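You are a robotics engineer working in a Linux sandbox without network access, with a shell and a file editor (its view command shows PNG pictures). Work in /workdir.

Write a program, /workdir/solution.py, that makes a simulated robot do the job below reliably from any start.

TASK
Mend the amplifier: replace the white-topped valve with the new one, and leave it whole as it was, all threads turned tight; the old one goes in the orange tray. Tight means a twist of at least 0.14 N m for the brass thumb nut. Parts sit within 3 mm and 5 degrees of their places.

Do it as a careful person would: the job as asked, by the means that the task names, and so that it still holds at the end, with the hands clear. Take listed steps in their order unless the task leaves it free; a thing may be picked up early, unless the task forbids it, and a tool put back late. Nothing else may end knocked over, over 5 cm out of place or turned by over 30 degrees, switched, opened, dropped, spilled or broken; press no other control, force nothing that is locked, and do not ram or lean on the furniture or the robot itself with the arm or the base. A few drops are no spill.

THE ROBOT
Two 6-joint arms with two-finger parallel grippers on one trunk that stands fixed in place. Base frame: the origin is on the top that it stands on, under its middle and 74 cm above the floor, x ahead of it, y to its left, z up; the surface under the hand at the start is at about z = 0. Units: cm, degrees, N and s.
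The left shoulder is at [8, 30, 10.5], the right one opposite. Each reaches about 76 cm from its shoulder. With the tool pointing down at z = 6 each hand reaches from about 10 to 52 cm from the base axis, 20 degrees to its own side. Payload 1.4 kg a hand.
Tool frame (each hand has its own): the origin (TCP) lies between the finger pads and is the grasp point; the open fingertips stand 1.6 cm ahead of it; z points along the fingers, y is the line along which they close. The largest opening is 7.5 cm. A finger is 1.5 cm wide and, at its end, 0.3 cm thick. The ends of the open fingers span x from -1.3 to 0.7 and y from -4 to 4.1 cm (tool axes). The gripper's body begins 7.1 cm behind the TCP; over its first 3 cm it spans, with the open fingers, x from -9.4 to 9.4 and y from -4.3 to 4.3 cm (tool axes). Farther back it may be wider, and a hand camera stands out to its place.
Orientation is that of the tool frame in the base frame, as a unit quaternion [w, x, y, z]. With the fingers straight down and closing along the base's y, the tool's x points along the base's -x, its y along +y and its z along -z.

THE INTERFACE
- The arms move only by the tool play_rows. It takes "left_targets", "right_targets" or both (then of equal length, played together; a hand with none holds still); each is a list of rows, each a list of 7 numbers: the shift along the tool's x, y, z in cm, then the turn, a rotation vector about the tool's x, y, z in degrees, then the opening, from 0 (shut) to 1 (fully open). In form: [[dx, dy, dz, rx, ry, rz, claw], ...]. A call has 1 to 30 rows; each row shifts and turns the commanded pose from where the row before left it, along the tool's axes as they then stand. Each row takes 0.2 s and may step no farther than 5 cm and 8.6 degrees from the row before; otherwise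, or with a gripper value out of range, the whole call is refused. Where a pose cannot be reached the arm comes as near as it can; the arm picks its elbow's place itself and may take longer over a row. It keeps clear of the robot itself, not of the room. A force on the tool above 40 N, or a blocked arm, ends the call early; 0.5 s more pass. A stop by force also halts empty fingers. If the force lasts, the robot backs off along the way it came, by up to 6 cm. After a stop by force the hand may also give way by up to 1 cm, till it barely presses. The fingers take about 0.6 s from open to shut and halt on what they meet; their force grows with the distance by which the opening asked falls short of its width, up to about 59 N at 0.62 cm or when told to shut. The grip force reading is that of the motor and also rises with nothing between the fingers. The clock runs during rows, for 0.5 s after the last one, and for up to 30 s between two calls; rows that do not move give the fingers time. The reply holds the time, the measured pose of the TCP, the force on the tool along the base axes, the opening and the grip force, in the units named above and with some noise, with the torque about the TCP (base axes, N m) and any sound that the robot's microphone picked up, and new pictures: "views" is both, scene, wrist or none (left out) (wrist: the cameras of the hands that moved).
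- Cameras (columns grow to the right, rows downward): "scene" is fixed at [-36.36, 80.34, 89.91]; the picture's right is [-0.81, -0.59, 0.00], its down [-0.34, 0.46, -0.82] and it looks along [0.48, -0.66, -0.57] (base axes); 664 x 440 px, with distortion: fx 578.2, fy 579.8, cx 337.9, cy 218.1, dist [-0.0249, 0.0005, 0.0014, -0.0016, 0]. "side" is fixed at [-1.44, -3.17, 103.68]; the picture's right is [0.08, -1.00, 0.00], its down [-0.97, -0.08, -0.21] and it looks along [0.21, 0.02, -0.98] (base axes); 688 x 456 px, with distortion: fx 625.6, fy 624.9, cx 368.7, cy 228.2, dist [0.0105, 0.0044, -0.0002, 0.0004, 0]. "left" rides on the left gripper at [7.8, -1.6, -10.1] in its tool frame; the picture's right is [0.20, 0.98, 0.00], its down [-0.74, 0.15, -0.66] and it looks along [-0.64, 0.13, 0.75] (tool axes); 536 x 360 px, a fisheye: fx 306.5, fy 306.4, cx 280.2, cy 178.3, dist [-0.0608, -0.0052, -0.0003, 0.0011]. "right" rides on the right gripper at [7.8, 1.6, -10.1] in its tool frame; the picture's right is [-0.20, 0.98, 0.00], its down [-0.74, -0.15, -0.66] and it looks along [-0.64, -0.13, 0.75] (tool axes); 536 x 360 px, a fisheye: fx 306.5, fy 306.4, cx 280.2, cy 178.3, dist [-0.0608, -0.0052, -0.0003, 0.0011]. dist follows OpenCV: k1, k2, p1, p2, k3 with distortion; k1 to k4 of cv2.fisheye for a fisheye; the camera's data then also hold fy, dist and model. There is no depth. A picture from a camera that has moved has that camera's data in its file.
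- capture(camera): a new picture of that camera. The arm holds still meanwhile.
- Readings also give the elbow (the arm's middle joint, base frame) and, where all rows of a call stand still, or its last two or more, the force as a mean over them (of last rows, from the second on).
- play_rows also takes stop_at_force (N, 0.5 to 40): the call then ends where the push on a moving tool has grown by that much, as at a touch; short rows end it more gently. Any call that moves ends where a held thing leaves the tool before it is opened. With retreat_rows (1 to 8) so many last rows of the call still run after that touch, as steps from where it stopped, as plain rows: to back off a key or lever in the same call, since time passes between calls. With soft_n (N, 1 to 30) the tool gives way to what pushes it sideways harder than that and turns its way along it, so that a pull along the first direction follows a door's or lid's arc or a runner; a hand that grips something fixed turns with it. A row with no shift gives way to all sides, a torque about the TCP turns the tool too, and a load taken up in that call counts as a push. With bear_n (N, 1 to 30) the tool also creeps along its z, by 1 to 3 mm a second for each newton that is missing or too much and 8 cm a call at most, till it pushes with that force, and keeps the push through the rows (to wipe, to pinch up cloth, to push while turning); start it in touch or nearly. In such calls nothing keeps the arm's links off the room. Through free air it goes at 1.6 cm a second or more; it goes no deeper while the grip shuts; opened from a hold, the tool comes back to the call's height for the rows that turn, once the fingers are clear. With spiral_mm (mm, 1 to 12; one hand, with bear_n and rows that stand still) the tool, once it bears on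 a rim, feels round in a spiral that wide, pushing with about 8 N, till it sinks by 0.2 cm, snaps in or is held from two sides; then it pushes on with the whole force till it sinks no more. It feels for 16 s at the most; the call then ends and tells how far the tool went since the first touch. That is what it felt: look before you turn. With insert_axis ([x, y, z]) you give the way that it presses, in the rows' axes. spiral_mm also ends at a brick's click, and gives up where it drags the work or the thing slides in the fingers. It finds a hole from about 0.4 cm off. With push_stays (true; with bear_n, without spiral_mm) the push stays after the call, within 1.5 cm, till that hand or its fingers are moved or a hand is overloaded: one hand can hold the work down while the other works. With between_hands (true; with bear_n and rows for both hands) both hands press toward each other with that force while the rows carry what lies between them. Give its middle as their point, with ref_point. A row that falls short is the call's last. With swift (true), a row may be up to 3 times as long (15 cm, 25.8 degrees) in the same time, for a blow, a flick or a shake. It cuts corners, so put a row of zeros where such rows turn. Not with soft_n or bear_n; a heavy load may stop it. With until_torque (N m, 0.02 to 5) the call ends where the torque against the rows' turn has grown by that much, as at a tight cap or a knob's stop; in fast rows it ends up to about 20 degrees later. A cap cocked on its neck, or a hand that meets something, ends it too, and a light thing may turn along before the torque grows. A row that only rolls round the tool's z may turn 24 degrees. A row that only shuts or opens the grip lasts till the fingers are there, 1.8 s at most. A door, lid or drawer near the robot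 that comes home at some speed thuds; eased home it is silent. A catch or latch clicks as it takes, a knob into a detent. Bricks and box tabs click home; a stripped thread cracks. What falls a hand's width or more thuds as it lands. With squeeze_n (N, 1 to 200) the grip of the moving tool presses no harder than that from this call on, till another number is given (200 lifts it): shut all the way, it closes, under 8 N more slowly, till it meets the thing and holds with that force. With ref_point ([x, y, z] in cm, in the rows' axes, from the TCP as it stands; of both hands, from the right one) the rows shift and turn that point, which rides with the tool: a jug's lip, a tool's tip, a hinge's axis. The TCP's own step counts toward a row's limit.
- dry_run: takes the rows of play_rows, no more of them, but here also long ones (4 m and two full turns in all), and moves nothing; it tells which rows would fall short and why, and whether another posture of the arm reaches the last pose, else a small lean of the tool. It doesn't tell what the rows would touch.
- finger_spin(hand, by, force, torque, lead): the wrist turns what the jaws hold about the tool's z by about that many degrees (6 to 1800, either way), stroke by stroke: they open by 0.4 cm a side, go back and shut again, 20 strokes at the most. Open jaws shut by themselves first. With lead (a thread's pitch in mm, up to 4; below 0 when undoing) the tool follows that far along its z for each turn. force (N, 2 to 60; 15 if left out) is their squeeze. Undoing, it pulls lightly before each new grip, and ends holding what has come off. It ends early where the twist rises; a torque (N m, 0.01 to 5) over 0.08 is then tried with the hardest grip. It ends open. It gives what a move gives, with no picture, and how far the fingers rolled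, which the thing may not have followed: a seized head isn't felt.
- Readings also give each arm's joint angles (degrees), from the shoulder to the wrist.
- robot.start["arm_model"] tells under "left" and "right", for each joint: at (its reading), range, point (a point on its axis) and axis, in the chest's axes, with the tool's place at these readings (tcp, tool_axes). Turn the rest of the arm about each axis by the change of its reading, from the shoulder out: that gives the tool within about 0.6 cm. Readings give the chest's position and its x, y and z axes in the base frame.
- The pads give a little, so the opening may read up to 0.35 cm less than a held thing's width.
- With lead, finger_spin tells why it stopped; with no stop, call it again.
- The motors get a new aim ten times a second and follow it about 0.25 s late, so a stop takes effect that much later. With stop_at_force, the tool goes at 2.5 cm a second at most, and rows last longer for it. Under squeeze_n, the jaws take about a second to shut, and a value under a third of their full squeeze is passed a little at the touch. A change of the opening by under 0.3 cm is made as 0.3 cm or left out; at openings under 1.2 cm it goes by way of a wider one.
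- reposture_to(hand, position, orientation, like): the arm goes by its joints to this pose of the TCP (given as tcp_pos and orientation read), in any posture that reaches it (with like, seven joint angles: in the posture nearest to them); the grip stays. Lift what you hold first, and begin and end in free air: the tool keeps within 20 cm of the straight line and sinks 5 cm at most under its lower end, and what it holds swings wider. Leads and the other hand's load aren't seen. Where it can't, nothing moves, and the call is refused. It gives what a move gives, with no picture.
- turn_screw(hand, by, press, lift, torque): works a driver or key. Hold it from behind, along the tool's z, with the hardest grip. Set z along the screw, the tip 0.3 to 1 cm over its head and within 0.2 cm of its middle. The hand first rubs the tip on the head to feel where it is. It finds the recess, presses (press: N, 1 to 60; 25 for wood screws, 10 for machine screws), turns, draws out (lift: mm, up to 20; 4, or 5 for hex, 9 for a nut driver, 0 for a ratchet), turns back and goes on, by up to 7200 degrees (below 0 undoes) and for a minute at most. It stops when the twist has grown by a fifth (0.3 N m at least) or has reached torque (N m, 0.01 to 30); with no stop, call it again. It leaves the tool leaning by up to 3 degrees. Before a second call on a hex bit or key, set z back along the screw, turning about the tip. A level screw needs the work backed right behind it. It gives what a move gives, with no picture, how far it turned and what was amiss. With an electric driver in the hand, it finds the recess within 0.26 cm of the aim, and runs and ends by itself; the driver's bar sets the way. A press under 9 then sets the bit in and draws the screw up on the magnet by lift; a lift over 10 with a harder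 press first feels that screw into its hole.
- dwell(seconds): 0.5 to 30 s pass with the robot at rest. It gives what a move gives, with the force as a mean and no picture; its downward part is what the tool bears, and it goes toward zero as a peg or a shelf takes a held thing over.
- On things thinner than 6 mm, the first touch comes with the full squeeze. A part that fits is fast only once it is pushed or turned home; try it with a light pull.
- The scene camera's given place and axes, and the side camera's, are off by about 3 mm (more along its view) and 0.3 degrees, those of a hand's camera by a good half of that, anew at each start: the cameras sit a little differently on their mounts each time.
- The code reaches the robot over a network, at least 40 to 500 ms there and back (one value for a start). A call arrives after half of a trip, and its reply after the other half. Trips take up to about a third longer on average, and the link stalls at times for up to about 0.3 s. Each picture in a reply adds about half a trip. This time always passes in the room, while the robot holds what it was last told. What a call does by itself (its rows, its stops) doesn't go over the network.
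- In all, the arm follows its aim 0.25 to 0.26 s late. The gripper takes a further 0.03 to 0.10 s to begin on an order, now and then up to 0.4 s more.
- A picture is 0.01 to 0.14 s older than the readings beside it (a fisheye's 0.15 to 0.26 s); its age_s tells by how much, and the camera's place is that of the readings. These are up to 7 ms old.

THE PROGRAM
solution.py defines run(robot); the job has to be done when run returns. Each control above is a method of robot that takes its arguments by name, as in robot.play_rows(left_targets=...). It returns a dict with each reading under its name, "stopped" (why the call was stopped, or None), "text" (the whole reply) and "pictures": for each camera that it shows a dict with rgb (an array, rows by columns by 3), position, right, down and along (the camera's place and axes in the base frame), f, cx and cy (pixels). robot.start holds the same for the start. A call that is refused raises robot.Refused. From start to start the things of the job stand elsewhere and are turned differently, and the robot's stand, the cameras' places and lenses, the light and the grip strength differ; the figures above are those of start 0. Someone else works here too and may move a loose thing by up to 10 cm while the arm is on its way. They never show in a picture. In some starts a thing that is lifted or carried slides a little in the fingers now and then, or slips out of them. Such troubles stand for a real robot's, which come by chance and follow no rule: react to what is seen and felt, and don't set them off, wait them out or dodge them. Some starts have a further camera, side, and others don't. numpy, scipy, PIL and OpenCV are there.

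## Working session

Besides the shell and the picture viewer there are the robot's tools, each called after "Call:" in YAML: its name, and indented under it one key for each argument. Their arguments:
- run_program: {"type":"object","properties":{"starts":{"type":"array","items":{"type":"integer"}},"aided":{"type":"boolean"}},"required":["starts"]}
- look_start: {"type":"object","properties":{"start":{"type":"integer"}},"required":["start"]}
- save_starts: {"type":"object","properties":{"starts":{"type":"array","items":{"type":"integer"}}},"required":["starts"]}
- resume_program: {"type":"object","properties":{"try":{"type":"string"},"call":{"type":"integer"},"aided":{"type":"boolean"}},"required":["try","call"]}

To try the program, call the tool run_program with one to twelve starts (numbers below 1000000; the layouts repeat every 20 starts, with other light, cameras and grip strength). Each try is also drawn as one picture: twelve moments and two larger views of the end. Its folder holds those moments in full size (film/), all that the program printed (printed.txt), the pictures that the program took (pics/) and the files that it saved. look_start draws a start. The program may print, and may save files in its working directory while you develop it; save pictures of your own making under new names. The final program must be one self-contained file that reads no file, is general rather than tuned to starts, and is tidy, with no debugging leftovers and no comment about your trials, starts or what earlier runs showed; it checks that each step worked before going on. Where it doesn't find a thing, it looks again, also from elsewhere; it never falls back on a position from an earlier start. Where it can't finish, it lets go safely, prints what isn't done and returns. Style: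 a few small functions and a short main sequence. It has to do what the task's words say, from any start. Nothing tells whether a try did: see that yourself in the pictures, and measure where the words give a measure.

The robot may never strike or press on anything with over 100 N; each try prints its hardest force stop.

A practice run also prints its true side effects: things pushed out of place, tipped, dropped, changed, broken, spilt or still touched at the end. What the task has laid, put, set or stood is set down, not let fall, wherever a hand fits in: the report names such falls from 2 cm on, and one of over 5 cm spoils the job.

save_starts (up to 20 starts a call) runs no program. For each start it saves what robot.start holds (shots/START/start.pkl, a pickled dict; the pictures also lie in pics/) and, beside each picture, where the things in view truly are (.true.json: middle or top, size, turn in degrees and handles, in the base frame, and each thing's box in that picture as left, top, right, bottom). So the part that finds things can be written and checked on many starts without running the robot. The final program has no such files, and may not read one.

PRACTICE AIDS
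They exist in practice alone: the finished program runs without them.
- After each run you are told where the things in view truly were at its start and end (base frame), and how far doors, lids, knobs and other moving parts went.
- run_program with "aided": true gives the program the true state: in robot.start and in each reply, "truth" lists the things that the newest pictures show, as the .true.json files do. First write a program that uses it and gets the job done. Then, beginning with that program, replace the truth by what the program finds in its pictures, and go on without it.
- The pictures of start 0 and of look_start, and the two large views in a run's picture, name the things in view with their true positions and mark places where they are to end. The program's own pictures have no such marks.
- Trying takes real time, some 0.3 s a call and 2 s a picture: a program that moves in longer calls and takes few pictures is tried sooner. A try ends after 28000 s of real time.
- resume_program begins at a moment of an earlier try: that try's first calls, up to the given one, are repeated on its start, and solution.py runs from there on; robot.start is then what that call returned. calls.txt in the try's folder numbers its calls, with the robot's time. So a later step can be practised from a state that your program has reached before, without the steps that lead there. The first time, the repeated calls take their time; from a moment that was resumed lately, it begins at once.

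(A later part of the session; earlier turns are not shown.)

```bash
        clear = inside & (seen[..., 3] > [norm(GRID + UP * z - view.eye[:3, 3]) - 1 for view in views])
        return seen[..., :3], clear, (seen[..., 4] * inside).max(0)

    def evidence(colour, z):
        seen, clear, bare = layer(z)
        alike = clear * likeness(seen, colour)
        return np.maximum(bare, alike.max(0)) if colour == "table" else (1 - bare) * alike.sum(0) / (clear.sum(0) + 0.4)

    yaws, parts, edges = np.arange(0, 1 if thing.round else 360, 10), top_view(thing), (np.arange(-31, 31) + 0.5) * CELL
    score = np.float32([WORKSPACE] * len(yaws))
    for colour, points in parts.items():
        share, levels = np.zeros_like(score), np.round(points[:, 2] / 0.7) * 0.7
        for z in np.unique(levels):
            image = np.float32(evidence(colour, z))
            for k, yaw in enumerate(yaws):
                kernel = np.histogram2d(*apply(turned(yaw), points[levels == z])[:, :2].T, edges)[0]
                share[k] += cv2.filter2D(image, -1, kernel / len(points), borderType=cv2.BORDER_CONSTANT)
        score *= (0.05 + np.abs(share)) ** (1 / len(parts))
    peaks = np.argwhere((score > 0.28) & (score == ndimage.maximum_filter(score, (11, 11, 11), mode="wrap")))
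    peaks = peaks[np.argsort(-score[tuple(peaks.T)])[:4]]
    P("candidates", thing.name, [(round(float(score[k, i, j]), 2), *GRID[i, j, :2].tolist(), int(yaws[k])) for k, i, j in peaks])  # DEV
    return [pose(GRID[i, j]) @ turned(yaws[k]) for k, i, j in peaks]


def best_roll(view, valve, scene):
    """The turn about its axis at which the pins and the mark of a valve look most as in the view."""
    uv = view.pixels(apply(inv(view.camera.pose()) @ valve.pose(), box((-1.6, 1.6), (-1.6, 1.6), (0, 3.4))))
    uv = np.stack(np.meshgrid(*np.linspace(uv.min(0), uv.max(0), 70).T), -1).reshape(-1, 2).clip(0, view.size - 1)
    seen, local, scores = sample(view.tones, uv), valve.local, {}
    signs = {"brass": np.clip((seen[:, 2] - 0.45) * 4, -1, 1), "ivory": np.clip((seen[:, 0] - 1.36) * 12, -1, 1)}
    for angle in range(0, 360, 5):
        valve.local = local @ turned(angle)
        colours = np.array([solid.colour if solid else "table" for solid in first_hits(view, scene, uv)[0]])
        scores[angle] = sum(sign[colours == colour].sum() for colour, sign in signs.items())
    valve.local = local
    P("roll", sorted(((round(float(v)), k) for k, v in scores.items() if v >= max(scores[(k + 5) % 360], scores[(k - 5) % 360])), reverse=True)[:4])  # DEV
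    return turned(max(scores, key=scores.get))


E
rm src/g_find.py src/f_world.py src/h_handle.py src/i_nuts.py
cat > src/g_world.py <<'E'
# ---------------------------------------------------------------- the room

PAD = np.array([-0.2, 0.0, 1.0])
AROUND = np.arange(0, 360, 15)
NUT_GRIP = np.array([0.0, 0.0, 0.95])
FLAT = np.array([1.0, 1.0, 0.0, 0.0, 0.0, 8.0])
IN_FINGERS = np.array([0.05, 0.02, 0.05, 0.3, 1.0, 0.7])


def grips_at(point, yaws, tilts):
    """Tool poses from above with the pads at a point, the camera towards each yaw and lowered by each tilt."""
    return np.array([pose(point, UP * yaw) @ pose(r=(180, 0, 0)) @ pose(r=(0, -tilt, 0)) @ pose(-PAD)
                     for tilt in tilts for yaw in yaws])


def lying(radius, middle):
    """The pose of a round thing on its side."""
    return pose(UP * radius, (0, 90, 0)) @ pose(UP * -middle)


class World:
    """The robot, its last reading and what is known of the things around it.

    A thing has `rests`, the poses in which it can lie on the table. One that is handled also has `grips`, its `width`
    between the fingers, the `lift` that frees it, the `ends` at which it is fitted and `balls` that fill it.
    """

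    def __init__(self, robot):
        self.robot, self.reading, self.belief = robot, dict(robot.start), Belief()
        self.things, self.rng = [], np.random.default_rng(0)
        self.amplifier = self.add("amplifier", amplifier_solids(), rests=[pose((0, -3.2, 0))])
        self.tray = self.add("tray", tray_solids(), rests=[turned(angle) for angle in (0, 60, 120)])
        self.holder = self.add("valve holder", holder_solids(), rests=[pose()], round=True)
        self.guard = self.add("guard", guard_solids(), rests=[pose(UP * GUARD_DEPTH)], width=5.2, lift=3.3,
                              grips=grips_at(UP * -0.7, (0, 180), range(-10, 31, 5)), ends=[(x, 0, 0) for x in STUDS],
                              balls=np.array([(x, y, -0.7, 0.7) for x in np.linspace(-10.5, 10.5, 15) for y in (-2, 2)]))
        nut = dict(rests=[pose(), pose(UP * 1.46, (180, 0, 0))] + [turned(a) @ lying(1.03, 0.8) for a in AROUND[::3]],
                   width=2.1, lift=1.9, grips=grips_at(NUT_GRIP, AROUND, range(-180, 180, 9)), ends=[UP * 0],
                   balls=np.array([(0, 0, 0.75, 1.1)]), round=True)
        self.nuts = [self.add("thumb nut", nut_solids(), stud=x, **nut) for x in STUDS]
        across = [sign * tilt for sign in (-1, 1) for tilt in range(60, 140, 15)]
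        valve = dict(rests=[lying(1.47, 4.8)], width=2.9, lift=3.6, ends=[UP * 0], keyed=True,
                     grips=np.vstack([grips_at(UP * 7.3, AROUND, range(10, 51, 8)), grips_at(UP * 3.0, AROUND, across)]),
                     balls=np.array([(0, 0, 0.9, 1)] + [(0, 0, z, 1.5) for z in (2.4, 3.8, 5.2, 6.7, 8.1)]))
        self.valves = [self.add("valve", valve_solids("glass"), seat=pose((x, 0, SEAT_Z), UP * -90), **valve) for x in SOCKETS]
        self.new, self.old = self.add("new valve", valve_solids("getter"), **valve), None
        self.arms = [Arm(self, "left"), Arm(self, "right")]
        self.cameras = [Thing(name, [], self.belief) for name in ("scene", "side") if name in robot.start["pictures"]]
        for camera in self.cameras:
            camera.put(camera_pose(robot.start["pictures"][camera.name]), [0.25, 0.25, 0.5, 0.25, 0.25, 0.25])
        self.heights = np.full(GRID[::2, ::2, 0].shape, TALLEST)
        self.clutter = np.full((1, 1, 1), 50.0)

    def add(self, name, solids, **traits):
        self.things.append(Thing(name, solids, self.belief, **traits))
        return self.things[-1]

    def call(self, control, **arguments):
        reply = getattr(self.robot, control)(**arguments)
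        self.reading.update(reply)
        for arm in self.arms:
            arm.update()
        self.trace(control, arguments, reply)  # DEV
        return reply

    def other(self, arm):
        return self.arms[arm is self.arms[0]]

    def placed(self):
        return [thing for thing in self.things if thing.local is not None]

    def scene(self):
        return self.placed() + [arm.hand for arm in self.arms]

    def assembly(self):
        return [thing for thing in self.placed() if self.amplifier in (thing, thing.parent)]

    def view(self, camera, picture=None):
        picture = picture or self.call("capture", camera=camera.name)["pictures"][camera.name]
        balls = [arm.limbs() if camera is arm.camera else arm.filled()[20:] for arm in self.arms]
        return View(picture, camera, np.vstack([MAST, *balls]) * [1, 1, 1, 0.9])

    def match(self, view, things):
        """Fit things to a view. Returns those that it shows, with the share of outline found; others change nothing."""
        things, saved = list(dict.fromkeys(things)), self.belief.save()
        while things:
            shares, lengths = np.transpose(fit(view, things, self.scene(), self.belief))
            self.note(view, things, shares, lengths)  # DEV
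            if shares[lengths >= 10].min(initial=1) > 0.42:
                view.eye = view.camera.pose()
                return {thing: share for thing, share, length in zip(things, shares, lengths) if length >= 10}
            self.belief.restore(saved)
            things.pop(np.argmin(shares + (lengths < 10)))
        return {}

    def doubt(self, thing, much):
        """Allow for a thing having slid in the fingers or on the table."""
        if thing.parent in self.arms:
            thing.loosen(IN_FINGERS * much, thing.parent.tool() @ pose(PAD))
        else:
            (thing.parent or thing).loosen(FLAT * 0.04 * much, pose(thing.middle()))

    def confirm(self, arm, thing):
        """Look at a thing again, together with the amplifier. Returns all that was seen."""
        view, trials = self.view(arm.camera), []
        for loose in {self.amplifier, self.guard} & set(self.assembly()):
            loose.loosen(FLAT * 0.015)
        saved = self.belief.save()
        for much in (0.6, 9):
            self.belief.restore(saved)
            self.doubt(thing, much)
            seen = self.match(view, self.assembly() + [thing])
            trials.append((seen.get(thing, 0) - 0.008 * much, seen, self.belief.save()))
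            if trials[0][0] > 0.85:
                break
        _, seen, saved = max(trials, key=lambda trial: trial[0])
        self.belief.restore(saved)
        if thing not in seen:
            raise Failed(f"the {thing.name} is not where it was")
        return seen

    def chart(self, views):
        """Map all that is neither bare table nor a known thing as clutter."""
        for view in views:
            self.heights = carve(self.heights, view)
        self.heights[self.distance(GRID[::2, ::2] + UP * 1.5, clutter=False) < 1.5] = 0
        free = np.arange(45) >= ndimage.grey_opening(self.heights, 2)[..., None]
        self.clutter = ndimage.distance_transform_edt(free) - 0.5

    def distance(self, points, ignore=(), clutter=True):
        """How far points are from the things and the clutter."""
        flat = points.reshape(-1, 3)
        least = ndimage.map_coordinates(self.clutter, (flat - GRID[0, 0]).T, order=1, mode="nearest") + 50 * (not clutter)
        for thing in self.placed():
            if thing not in ignore:
                local = apply(inv(thing.pose()), flat)
                close = np.flatnonzero(np.einsum("ij,ij->i", local, local) < (norm(thing.corners()).max() + 7) ** 2)
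                for solid in (s for s in thing.solids if s.hard and len(close)):
                    near = close[norm(local[close] - solid.centre) < solid.radius + 7]
                    least[near] = np.minimum(least[near], solid.distance(local[near]))
        return least.reshape(points.shape[:-1])


E
cat > src/h_find.py <<'E'
# ---------------------------------------------------------------- finding things

SPOTS = np.array([(36, 22, 0), (20, 20, 0), (40, 4, 0), (20, -20, 0), (36, -22, 0), (40, -4, 0), (10, 0, 0), (28, 38, 0), (28, -38, 0)])


def viewpoint(arm, target, distance, direction):
    """The best posture for looking at a point from about this direction, and a score for it."""
    rng = arm.world.rng
    along = unit(unit(direction) + rng.normal(size=(900, 3)) * 0.3)
    right = unit(np.cross(along, rng.normal(size=(900, 3))))
    eyes = np.array([pose(target - a * distance, np.c_[r, np.cross(a, r), a]) for a, r in zip(along, right)])
    T = eyes @ pose(r=(-12, 0, 0)) @ inv(arm.camera.relative())
    sight = arm.world.distance(target - along[:, None] * np.arange(7, distance, 2)[:, None], clutter=False).min(1)
    q = np.nan_to_num(arm.solve(T))
    score = 3 * along @ unit(direction) + np.minimum(sight, 3) / 3 - norm(q - arm.joints) / 600 - 9 * (arm.margin(T) < 2.5)
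    return q[score.argmax()], score.max()


def look_at(world, target, distance, direction=-UP, arms=None):
    """A view of a point with the camera of a free hand."""
    choices = [(*viewpoint(arm, target, distance, direction), arm) for arm in arms or world.arms if not arm.held]
    posture, score, arm = max(choices, key=lambda choice: choice[1])
    if score > 0:
        world.other(arm).travel(REST)
        arm.opening = OPEN
        arm.travel(posture)
    return world.view(arm.camera)


def survey(world, spots, fixed=True):
    """Views of the table by the fixed cameras and from above some spots, for finding things in them."""
    views = []
    for view in itertools.chain(map(world.view, world.cameras * fixed), (look_at(world, spot, 32) for spot in spots)):
        world.match(view, world.assembly())
        view.depth = depth_image(view, world.scene())
        views.append(view)
        world.chart([view])
    return views


def recognise(world, view, thing, poses):
    """Put the thing at the best fitting of some rough poses on the table. True if the view bears it out."""
    saved, trials = world.belief.save(), []
    for T in poses:
        for spread in (1.3, 0.5, 0.3):
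            thing.put(T)
            if thing.keyed and spread < 1:
                thing.put(T @ best_roll(view, thing, [thing] + [arm.hand for arm in world.arms]), FLAT * UP[[0, 0, 0, 0, 1, 2]])
            thing.loosen(FLAT * spread, pose(thing.middle()))
            (share, length), = fit(view, [thing], world.scene(), world.belief)
            T = thing.pose()
            world.belief.restore(saved)
        trials.append((share * length / (length + 10), T))
    P("recognise", thing.name, [round(float(t[0]), 2) for t in trials])  # DEV
    score, T = max(trials, key=lambda trial: trial[0])
    thing.put(T, [0, 0, 0, 0, 0, 2])
    thing.loosen(FLAT * 0.3, pose(thing.middle()))
    return score > 0.5 and thing in world.match(view, [thing])


def identify(world, thing, views):
    """Take a close look at the likely places of a thing until it is found."""
    for place in candidates(views, thing):
        thing.local = None
        size = norm(np.ptp(thing.corners(), axis=0))
        direction = place[:3, 0] * (0.6 if size < 11 else 0) - UP
        close = views[:len(world.cameras)] if thing is world.amplifier else [look_at(world, place[:3, 3], 18 + size / 2, direction)]
        if any(recognise(world, view, thing, place @ thing.rests) for view in close):
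            world.chart(close)
            return True
    thing.local = None
    return False


def locate(world, thing):
    """Look for a thing on the table, first round where it was last."""
    last = thing.middle() * [1, 1, 0] if thing.local is not None else SPOTS[6]
    spots = [last, *sorted(SPOTS, key=lambda spot: norm(spot - last))]
    thing.local, views = None, []
    for part in (spots[:1], spots[1:4], spots[4:]):
        views += survey(world, part, fixed=not views)
        if identify(world, thing, views):
            return
    raise Failed(f"the {thing.name} is nowhere to be seen")


def find_amplifier(world):
    """Find the amplifier with the fixed cameras, swinging the arms aside where they hide it."""
    parts = {thing: thing.relative() for thing in world.assembly()[1:]}
    for swing in (0, -30, 25):
        for thing in (world.amplifier, *parts):
            thing.local = None
        for arm in world.arms:
            arm.travel(REST + np.eye(6)[0] * swing)
        if identify(world, world.amplifier, survey(world, [])):
            for thing, place in parts.items():
                thing.put(place, FLAT * 0.02, world.amplifier)
            return
    raise Failed("the amplifier is nowhere to be seen")


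def calibrate(world, arm):
    """Learn the errors of an arm from views of the amplifier."""
    inward = -np.sign(arm.chain.points[0, 1])
    views = ((0.5, 0.5 * inward, -1), (0, 0, -1), (-0.4, 0.5 * inward, -1))
    found = [world.match(look_at(world, world.amplifier.middle(), 29, direction, [arm]), world.assembly()) for direction in views]
    if sum(world.amplifier in seen for seen in found) < 2:
        raise Failed(f"the {arm.side} camera does not see the amplifier")


def look_round(world):
    find_amplifier(world)
    world.guard.put(pose(UP * GUARD_Z), FLAT * 0.03, world.amplifier)
    for nut in world.nuts:
        nut.put(pose((nut.stud, 0, GUARD_Z)), FLAT * 0.02, world.amplifier)
    for valve in world.valves:
        valve.put(valve.seat, parent=world.amplifier)
    for arm in world.arms[::-1]:
        calibrate(world, arm)
    views = survey(world, SPOTS[:6])
    identify(world, world.holder, views)
    for thing in (world.new, world.tray):
        if not identify(world, thing, views):
            locate(world, thing)


def wake(world):
    """Learn the cameras' colours and mounts from the first pictures, and draw the hands back and up."""
    for camera in world.cameras + [arm.camera for arm in world.arms]:
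        picture = world.robot.start["pictures"][camera.name]
        camera.cast = colour_cast(world.view(camera, picture))
        if camera.parent:
            world.match(world.view(camera, picture), [camera.parent.hand])
        else:
            world.heights = carve(world.heights, world.view(camera, picture))
    for arm in world.arms:
        arm.slide(pose((-8, 0, 2)) @ arm.tool(), 2)
        arm.travel(REST)


E
cat > src/i_handle.py <<'E'
# ---------------------------------------------------------------- handling things

SQUEEZE, GAP = 25, 1.4


def comfort(margin):
    """A score for clearances: room counts only up to a comfortable amount, and none rules a choice out."""
    return np.where(margin > 0, -2 * np.exp(-np.maximum(margin, 0)), -np.inf)


def best(scores):
    return np.unravel_index(np.argmax(scores), np.shape(scores))


def rate(arm, thing, T):
    """Scores for tool poses at which a thing is taken or put down from above."""
    margin = arm.margin(T, thing.width + GAP, [thing])
    fine = margin > 0
    score = comfort(margin)
    score[fine] += comfort(arm.margin(raised(T[fine], thing.lift), thing.width + GAP, [thing])) / 2
    score[fine] -= norm((arm.solve(T[fine]) - REST) / [500, 500, 500, 900, 300, 500])
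    return score


def grip_scores(arm, thing, grips):
    """The grips with which this arm could hold the thing now, and their scores."""
    if thing.parent in arm.world.arms:
        grip = inv(thing.relative())
        alike = (norm(rotvec(grips @ inv(grip))) < 25) & (norm((grips - grip)[:, :3, 3]) < 1.8)
        return grip[None], np.array([0 if thing is arm.held and alike.any() else -np.inf])
    return grips, rate(arm, thing, thing.pose() @ grips) - 3 * abs((thing.pose() @ grips)[:, 2, 1])


def plan_direct(arm, thing, goals, grips, liking):
    """(score, arm, grip, goal) for the best way in which one arm brings the thing to one of the goals."""
    grips, scores = grip_scores(arm, thing, grips)
    usable = np.isfinite(scores) | (np.arange(len(scores)) == 0)
    grips = grips[usable]
    scores = scores[usable] + rate(arm, thing, goals[:, None] @ grips) + liking(goals[:, None], grips)
    goal, grip = best(scores)
    return scores[goal, grip], arm, grips[grip], goals[goal]


def plan_handover(giver, thing, goals, grips, liking):
    """(score, giver, its grip, the thing's pose where the hands meet, the other hand's grip)."""
    world, taker, width = giver.world, giver.world.other(giver), thing.width + GAP
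    firsts, first_scores = grip_scores(giver, thing, thing.grips)
    second_scores = (rate(taker, thing, goals[:, None] @ grips) + liking(goals[:, None], grips)).max(0)
    a, b = np.argsort(-first_scores)[:40], np.argsort(-second_scores)[:60]
    mine, theirs = giver.bulk(width), taker.bulk(width)
    apart = gaps(apply(firsts[a, None], mine[:, :3]), mine[:, 3], apply(grips[None, b], theirs[:, :3]), theirs[:, 3])
    pairs = first_scores[a, None] + second_scores[b] + comfort(apart - 0.6)
    meetings = np.array([pose(p, r) for p, r in zip(world.rng.uniform((12, -22, 7), (42, 22, 32), (4000, 3)),
                                                    Rotation.random(4000, world.rng).as_matrix())])
    meetings = meetings[(world.distance(apply(meetings, thing.balls[:, :3]), [thing]) - thing.balls[:, 3]).min(1) > 3]
    plans = [(-np.inf,)]
    for i, j in zip(*np.unravel_index(np.argsort(-pairs, None)[:min(40, np.isfinite(pairs).sum())], pairs.shape)):
        first, second = meetings @ firsts[a[i]], meetings[:, None] @ [grips[b[j]], raised(grips[b[j]], 4.5)]
        room = np.minimum(giver.chain.room(giver.solve(first)), taker.chain.room(taker.solve(second)).min(1))
        for k in sorted(np.flatnonzero(room > 6), key=lambda k: first[k, 2, 3] - min(room[k], 14))[:8]:
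            margin = min(giver.margin(first[k] @ [pose(), pose(UP * -4)], width, [thing], taker.solve(second[k, 0])).min(),
                         taker.margin(second[k], width, [thing], giver.solve(first[k])).min())
            plans.append((pairs[i, j] + comfort(margin - 1.5) - first[k, 2, 3] / 50, giver, firsts[a[i]], meetings[k], grips[b[j]]))
    return max(plans, key=lambda plan: plan[0])


def clamp(arm, thing, squeeze=SQUEEZE):
    """Shut the fingers on a thing and check its width."""
    if abs(arm.jaws(0, squeeze) - thing.width + 0.15) > 0.4:
        arm.jaws(thing.width + GAP)
        raise Failed(f"the fingers missed the {thing.name}")


def reach(arm, thing, grip, way):
    """Put the open fingers round a thing, coming from this far away (a vector) and looking at it twice."""
    arm.opening = thing.width + GAP
    arm.travel(arm.solve(pose(way) @ thing.pose() @ grip))
    arm.world.confirm(arm, thing)
    arm.settle(pose(way) @ thing.pose() @ grip, within=0.3)
    arm.settle(pose(way * 0.1) @ thing.pose() @ grip, within=0.3)
    arm.world.confirm(arm, thing)
    arm.settle(thing.pose() @ grip, within=0.13)


def take(arm, thing):
    clamp(arm, thing)
    thing.move_to(arm, [0.12, 0.12, 0.12, 1.5, 1.5, 2])
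    arm.held = thing


def let_go(arm, parent=None):
    thing, arm.held = arm.held, None
    thing.move_to(parent, [0.2, 0.2, 0.2, 3, 3, 3])
    arm.jaws(thing.width + GAP)


def holding(arm, T):
    """The tool pose that brings the held thing to a pose."""
    return T @ inv(arm.held.relative())


def pull_out(arm):
    """Pull the held valve straight up, ever harder, until it is out of its socket."""
    start = arm.tool()
    for force in np.arange(6, 38, 2.5):
        arm.press(start, arm.held.relative()[:3, 3], force)
        P("pull", force, (inv(start) @ arm.tool())[:3, 3], rotvec(inv(start) @ arm.tool()), arm.read("force"))  # DEV
        if arm.tool()[2, 3] > start[2, 3] + PIN_LENGTH + 0.2:
            return


def pick(arm, thing, grip):
    world, plugged = arm.world, thing.keyed and thing.parent
    world.other(arm).travel(REST)
    reach(arm, thing, grip, UP * thing.lift)
    take(arm, thing)
    above = raised(arm.tool(), thing.lift)
    if plugged:
        pull_out(arm)
    arm.slide(above, 0.4)
    world.confirm(arm, thing)


def hand_over(giver, thing, meeting, grip):
    taker = giver.world.other(giver)
    taker.travel(REST)
    giver.travel(giver.solve(holding(giver, meeting)))
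    giver.world.confirm(giver, thing)
    reach(taker, thing, grip, thing.pose()[:3, 2] * 4.5)
    take(taker, thing)
    giver.held = None
    giver.jaws(thing.width + GAP)
    giver.slide(giver.tool() @ pose(UP * -4))
    giver.travel(REST)
    giver.world.confirm(taker, thing)


def bring(world, thing, goals, grips, liking, may_turn=True):
    """Get a thing into a hand with one of these grips, so that it can go to one of the goals. Returns arm and goal."""
    for _ in range(5):
        score, arm, grip, goal = max((plan_direct(arm, thing, goals, grips, liking) for arm in world.arms), key=lambda plan: plan[0])
        P("direct", thing.name, "%.2f" % score, arm.side, grip[:3, 3], "tilt %.0f" % (180 - lean(grip)), goal[:3, 3], "lean %.0f" % lean(goal))  # DEV
        if np.isfinite(score) and arm.held:
            return arm, goal
        if np.isfinite(score):
            pick(arm, thing, grip)
            continue
        plans = [plan_handover(arm, thing, goals, grips, liking) for arm in world.arms if thing.keyed]
        score, *plan = max(plans, key=lambda plan: plan[0], default=[score])
        P("handover", score, plan and (plan[0].side, "tilt %.0f cam %.1f" % (180 - lean(plan[1]), plan[1][2, 0]), plan[2][:3, 3], plan[2][:3, 2], "tilt %.0f yaw %.0f" % (180 - lean(plan[3]), heading(plan[3][:3, 0]))))  # DEV
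        if np.isfinite(score) and plan[0].held:
            hand_over(plan[0], thing, *plan[2:])
        elif np.isfinite(score):
            pick(plan[0], thing, plan[1])
        elif may_turn:
            park(world, thing, goals[0, :3, 3])
        else:
            break
    raise Failed(f"no way to bring the {thing.name} to its place")


def set_down(arm, place, rest):
    """Set the held thing down at a pose and see that it comes to rest at another."""
    world, thing = arm.world, arm.held
    arm.settle(holding(arm, raised(place, 0.6)), within=0.2)
    arm.slide(holding(arm, raised(place, -0.1)), 0.25)
    let_go(arm)
    arm.slide(raised(arm.tool(), thing.lift))
    if not recognise(world, world.view(arm.camera), thing, [rest]):
        raise Failed(f"the {thing.name} did not stay where it was put")


def carry(arm, place):
    """Carry the held thing to above a pose."""
    arm.travel(arm.solve(holding(arm, raised(place, arm.held.lift))))
    return arm.world.confirm(arm, arm.held)


def park(world, thing, near):
    """Lay a thing on a free piece of the table near a point, the right way up if that can be done."""
    def gap(places):
        return (world.distance(apply(places, thing.balls[:, :3]), [thing]) - thing.balls[:, 3]).min(-1)

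    def liking(places, grips):
        return np.minimum(gap(places), 7) / 5 - norm(places[..., :2, 3] - near[:2]) / 30 + 5 * places[..., 2, 2]

    rng, rolls = world.rng, AROUND if thing.round or thing.keyed else [0]
    places = np.array([pose(rng.uniform((5, -40, 0), (45, 40, 0))) @ turned(rng.uniform(0, 360))
                       @ thing.rests[k % 2 * rng.integers(len(thing.rests))] @ turned(rng.choice(rolls)) for k in range(4000)])
    arm, place = bring(world, thing, places[gap(places) > 1.5][:700], thing.grips, liking, may_turn=False)
    carry(arm, place)
    set_down(arm, place, place)


def line_up(arm, seat, within=0.07):
    """Bring the held thing to a pose on the amplifier, as the camera sees both."""
    world, thing = arm.world, arm.held
    for _ in range(4):
        arm.settle(holding(arm, world.amplifier.pose() @ seat), thing.relative()[:3, 3], within * 0.8, 8)
        error = misfit(arm, thing, seat)
        if norm(error[:3, 3] * [1, 1, 0.4]) < within and norm(rotvec(error)) < 1:
            break


def misfit(arm, thing, seat):
    """The pose of a thing, seen anew, in the frame of its seat on the amplifier."""
    if not set(arm.world.confirm(arm, thing)) & set(arm.world.assembly()):
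        raise Failed("the amplifier is not where it was")
    error = inv(arm.world.amplifier.pose() @ seat) @ thing.pose()
    P("   misfit", error[:3, 3], rotvec(error), arm.read("force"))  # DEV
    return error


def lower_onto(arm, seat, rim, sink):
    """Lower the held thing over its seat until it has gone in below the height `rim`, at which it would be stopped."""
    world, thing = arm.world, arm.held
    carry(arm, world.amplifier.pose() @ seat)
    for attempt in range(14):
        aside = pose(turned(137.5 * attempt)[:3, 0] * 0.06 * np.sqrt(max(0, attempt - 1)))
        line_up(arm, aside @ raised(seat, rim + 0.3))
        arm.slide(holding(arm, world.amplifier.pose() @ aside @ raised(seat, rim - sink)), 0.15)
        heights = apply(misfit(arm, thing, seat), thing.ends)[:, 2]
        P(" lowered", thing.name, attempt, heights)  # DEV
        if heights.max() < rim - 0.25:
            return
        arm.slide(raised(arm.tool(), rim + 0.4 - heights.min()), 0.25)
    raise Failed(f"the {thing.name} does not go in")


def leave_seated(arm, seat):
    """Let go of a thing on the amplifier and check that it sits in its place."""
    thing = arm.held
    let_go(arm, arm.world.amplifier)
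    arm.slide(raised(arm.tool(), thing.lift))
    error = misfit(arm, thing, seat)
    if norm(apply(error, thing.ends) - thing.ends).max() > 0.22 or norm(rotvec(error)) > 4:
        raise Failed(f"the {thing.name} does not sit in its place")
    thing.put(seat, FLAT * 0.04, arm.world.amplifier)


def steep(goals, grips):
    """A liking for grips that lean by about 15 degrees, the camera looking at the side of the thing."""
    return -3 * abs(grips[:, 2, 0] + 0.26)


E
cat > src/j_nuts.py <<'E'
# ---------------------------------------------------------------- the thumb nuts

PITCH, THREAD, TIGHT = 0.1, 0.6, 0.22
STROKE_STEP = 8
UPRIGHT_GRIPS = grips_at(NUT_GRIP, AROUND, (9, 13, 17, 21, 26))


def stroke_grips(arm, nut):
    """The longest reachable row of grips round a nut, counterclockwise, in the nut's frame."""
    grips = np.array([grips_at(NUT_GRIP, range(0, 360, STROKE_STEP), [tilt]) for tilt in range(0, 19, 3)])
    fine = arm.margin(nut.pose() @ grips, nut.width + GAP, [nut, arm.world.guard]) > 0.2
    runs = [(k, run) for k, row in enumerate(fine) for run, in ndimage.find_objects(ndimage.label(np.tile(row, 2))[0])]
    k, run = max(runs, key=lambda r: r[1].stop - r[1].start - r[0], default=(0, slice(0)))
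    return np.vstack([grips[k], grips[k]])[run]


def come_to_nut(world, nut):
    """Put the open fingers of the arm that can turn a nut farthest round it. Returns the arm and its grip."""
    arm = max(world.arms, key=lambda arm: len(stroke_grips(arm, nut)) - norm(arm.chain.points[0] - nut.middle()) / 3)
    apart = norm(UPRIGHT_GRIPS[:, None, :2, 1] - stroke_grips(arm, nut)[:, :2, 1]).min(1, initial=2)
    scores = rate(arm, nut, world.amplifier.pose() @ pose((nut.stud, 0, GUARD_Z + THREAD)) @ UPRIGHT_GRIPS) - 20 * apart
    if scores.max() < -20:
        raise Failed("no hand can turn the thumb nut")
    grip = UPRIGHT_GRIPS[best(scores + steep(None, UPRIGHT_GRIPS))]
    world.other(arm).travel(REST)
    reach(arm, nut, grip, UP * nut.lift)
    return arm, grip


def swing_to(arm, nut, grips, k):
    """Turn the open fingers round the nut to one of the grips, and measure how high the nut stands."""
    here = np.argmin(norm(rotvec(inv(arm.tool()) @ nut.pose() @ grips)))
    arm.jaws(nut.width + GAP)
    arm.run_rows(arm.solve(raised(nut.pose(), 0.1) @ grips[[*range(here, k, 2 if k > here else -2), k]]), swift=True)
    nut.loosen([0.01, 0.01, 0.1, 0, 0, 0])
    arm.world.confirm(arm, nut)
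    arm.settle(nut.pose() @ grips[k], within=0.17)
    P("stroke", arm.side, len(grips), "h %.2f" % (nut.relative()[2, 3] - GUARD_Z), "t", arm.world.reading["time"])  # DEV
    return nut.relative()[2, 3] - GUARD_Z


def stroke(arm, nut, grips, way, squeeze):
    """Turn the nut through the grips, following its thread up (way = 1) or down (way = -1)."""
    clamp(arm, nut, squeeze)
    rise = way * PITCH * STROKE_STEP / 360
    arm.run_rows([arm.solve(raised(nut.pose(), rise * k) @ grips[k]) for k in range(1, len(grips))])


def return_to(arm, nut, grips, grip):
    swing_to(arm, nut, grips, np.argmin(norm(rotvec(inv(grip) @ grips))))
    arm.settle(nut.pose() @ grip, within=0.13)


def comes_off(arm, nut):
    """Try to lift the nut off its stud; if it comes, the arm holds it."""
    place, start = nut.relative(), arm.tool()
    take(arm, nut)
    arm.slide(raised(start, 1.3), 0.3)
    if arm.tool()[2, 3] > start[2, 3] + 0.5:
        return True
    arm.slide(start)
    let_go(arm)
    nut.put(place, FLAT * 0.02, arm.world.amplifier)
    return False


def unscrew(world, nut):
    arm, grip = come_to_nut(world, nut)
    heights = []
    for _ in range(45):
        grips = stroke_grips(arm, nut)
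        heights.append(swing_to(arm, nut, grips, 0))
        stroke(arm, nut, grips, 1, 40 if heights[-1] < 0.2 else SQUEEZE)
        if min(heights[-3:]) > THREAD - 0.13 or len(heights) % 8 == 0 and heights[-1] < heights[-6] + 0.1:
            return_to(arm, nut, grips, grip)
            if comes_off(arm, nut):
                arm.slide(raised(arm.tool(), 0.6))
                return world.confirm(arm, nut)
    raise Failed("the thumb nut does not come off")


def is_tight(arm, nut):
    """Turn the nut on in small steps with a hard grip; the twist shows in how far the soft wrist stays behind."""
    clamp(arm, nut, 45)
    step = np.eye(6)[5] * 3 * np.sign(arm.solve(arm.tool() @ turned(1))[5] - arm.joints[5])
    for k in range(16):
        arm.run_rows([arm.aim + step])
        twist = STIFFNESS[5] * (abs(arm.chain.solve(arm.command)[5] - arm.joints[5]) - 0.75)
        P("  twist %.2f" % twist, arm.read("moment"))  # DEV
        if twist > TIGHT or (k >= 3 and twist < 0.06):
            break
    return twist > TIGHT


def tighten(world, nut):
    arm, grip = come_to_nut(world, nut)
    for _ in range(40):
        grips = stroke_grips(arm, nut)[::-1]
        if swing_to(arm, nut, grips, 0) < 0.17 and is_tight(arm, nut):
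            return_to(arm, nut, grips, grip)
            arm.slide(raised(arm.tool(), nut.lift + THREAD))
            return
        stroke(arm, nut, grips, -1, 16)
    raise Failed("the thumb nut does not get tight")


E
cat > src/k_job.py <<'E'
# ---------------------------------------------------------------- the job

def take_off(world, thing):
    if thing in world.nuts and thing.parent is world.amplifier:
        unscrew(world, thing)
    park(world, thing, thing.middle())


def pick_out_old_valve(world):
    view = look_at(world, world.valves[1].middle(), 26, world.amplifier.pose()[:3, 1] * 0.5 - UP)
    if world.amplifier not in world.match(view, world.assembly()):
        raise Failed("the amplifier is not where it was")
    brightness = [np.median(view.probe(view.tones, apply(valve.pose(), rod(0.8, 7.6, 8.8)))[0][:, 0]) for valve in world.valves]
    P("tops", brightness)  # DEV
    if max(brightness) < np.median(brightness) + 0.1:
        raise Failed("no valve has a white top")
    world.old = world.valves[np.argmax(brightness)]
    for valve in world.valves:
        valve.solids = valve_solids("white" if valve is world.old else "getter")


def put_in_tray(world, valve):
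    def places():
        tipped = np.array([turned(yaw) @ pose(r=(0, -slope, 0)) @ valve.rests[0] @ turned(roll)
                           for yaw in (-20, 0, 20, 160, 180, 200) for slope in (0, 8, 15, 22) for roll in AROUND])
        return world.tray.pose() @ [raised(T, TRAY_FLOOR - apply(T, valve.corners())[:, 2].min()) for T in tipped]

    def liking(goals, grips):
        return -3 * goals[..., 2, 2]

    if valve.parent or (abs(apply(inv(world.tray.pose()), valve.middle())) > (3, 3, 2.4)).any():
        arm, place = bring(world, valve, places(), valve.grips, liking)
        place = inv(world.tray.pose()) @ place
        carry(arm, world.tray.pose() @ place)
        world.confirm(arm, world.tray)
        rest = raised(turned(heading(place[:3, 2])), TRAY_FLOOR) @ valve.rests[0]
        set_down(arm, world.tray.pose() @ place, world.tray.pose() @ rest)


def plug_in(world, valve):
    def liking(goals, grips):
        return steep(goals, grips) - abs(grips[:, 1, 0])

    seat = world.old.seat
    grips = grips_at(UP * 7.3, range(-45, 46, 15), (10, 16, 22, 28))
    arm, _ = bring(world, valve, world.amplifier.pose() @ [seat], grips, liking)
    lower_onto(arm, seat, PIN_LENGTH, 1.1)
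    for force in range(4, 34, 4):
        arm.press(holding(arm, world.amplifier.pose() @ seat), valve.relative()[:3, 3], -force)
        if misfit(arm, valve, seat)[2, 3] < 0.12:
            break
    arm.press(holding(arm, world.amplifier.pose() @ seat), valve.relative()[:3, 3], -force - 3)
    arm.press(arm.tool(), PAD, 0)
    leave_seated(arm, seat)


def put_guard_on(world, guard):
    seat = pose(UP * GUARD_Z)
    arm, _ = bring(world, guard, world.amplifier.pose() @ [seat], guard.grips, steep)
    lower_onto(arm, seat, STUD_Z - GUARD_Z + 0.2, 0.7)
    arm.slide(holding(arm, world.amplifier.pose() @ raised(seat, -0.1)), 0.2)
    leave_seated(arm, seat)


def put_nut_on(world, nut):
    seat = pose((nut.stud, 0, GUARD_Z + THREAD))
    if nut.parent is not world.amplifier:
        arm, goal = bring(world, nut, world.amplifier.pose() @ seat @ [turned(yaw) for yaw in AROUND], UPRIGHT_GRIPS, steep)
        lower_onto(arm, inv(world.amplifier.pose()) @ goal, STUD_Z - GUARD_Z - THREAD, 0.7)
        let_go(arm)
        nut.put(seat, [0.02, 0.02, 0.1, 0, 0, 0], world.amplifier)
        arm.slide(raised(arm.tool(), nut.lift))
    tighten(world, nut)


def withdraw(world):
    """Get the hands clear after a mishap. A thing that is still between the fingers stays there."""
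    for arm in sorted(world.arms, key=lambda arm: bool(arm.held)):
        if arm.held and arm.jaws(0, SQUEEZE) < 1:
            let_go(arm)
        if not arm.held and not arm.opening:
            arm.jaws(min(OPEN, arm.read("gripper_width") + GAP))
        arm.retreat()


def check_places(world, suspects):
    """Look again for the suspects and for each thing through which the fixed cameras now see the table."""
    views = [world.view(camera) for camera in world.cameras]
    for thing in (thing for thing in world.placed() if not thing.parent):
        inner = apply(thing.pose(), [solid.centre for solid in thing.solids if solid.hard and solid.seen])
        if any(np.mean(np.prod(view.probe(bare_table(view), inner), 0)) > 0.3 for view in views):
            suspects = [thing, *suspects]
    for thing in world.things:
        if thing in suspects and not thing.parent:
            find_amplifier(world) if thing is world.amplifier else locate(world, thing)


def persist(world, step, *things):
    """Do a step, and after a mishap do it again from where the things then are."""
    for attempt in range(6):
        P("=====", step.__name__, attempt, "t", world.reading["time"], "call", NCALL[0])  # DEV
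        try:
            if attempt:
                withdraw(world)
            check_places(world, [world.amplifier, *things] + [world.tray] * (step is put_in_tray) if attempt else [])
            return step(world, *things)
        except (Failed, world.robot.Refused) as error:
            P("MISHAP", error, [(f.name, f.lineno) for f in traceback.extract_tb(error.__traceback__)][1:])  # DEV
            trouble = error
    raise Failed(f"{step.__name__.replace('_', ' ')}: {trouble}")


def mend(world):
    wake(world)
    persist(world, look_round)
    for thing in (*world.nuts, world.guard):
        persist(world, take_off, thing)
    persist(world, pick_out_old_valve)
    persist(world, put_in_tray, world.old)
    persist(world, plug_in, world.new)
    persist(world, put_guard_on, world.guard)
    for nut in world.nuts:
        persist(world, put_nut_on, nut)


def run(robot):
    world = World(robot)
    try:
        mend(world)
        print("The new valve is in, the guard is on, both nuts are tight and the old valve lies in the tray.")
    except (Failed, robot.Refused) as error:
        print(f"The amplifier is not mended; stopped at {error}.")
    persist(world, withdraw)
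E
python3 - <<'E'
import sys; sys.path.insert(0,'/workdir/dev')
from ed import edit
edit('src/e_arm.py',('''    def slide(self''','''    def retreat(self):
        """Draw the hand out of a tight spot by the freest short way, then go to rest."""
        if np.abs(self.joints - REST).max() > 2:
            T = self.tool()
            ways = np.array([between(T, pose(way * 2.5) @ T @ pose(r=(0, -tilt, 0)), 0.51, 9)
                             for way in (UP, -T[:3, 2], T[:3, 0], -T[:3, 0]) for tilt in (0, 10, 20)])
            margins = np.minimum(self.margin(ways, ignore=[self.held], other=self.world.other(self).joints), 2)
            self.run_rows(self.solve(ways[np.argmax(margins.sum(1) - 0.2 * np.arange(len(ways)))]))
            self.travel(REST)

    def slide(self'''))
E
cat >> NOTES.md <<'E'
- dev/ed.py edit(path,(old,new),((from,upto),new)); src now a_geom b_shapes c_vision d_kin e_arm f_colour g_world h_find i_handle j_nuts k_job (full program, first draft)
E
```

```text
(no output)
```

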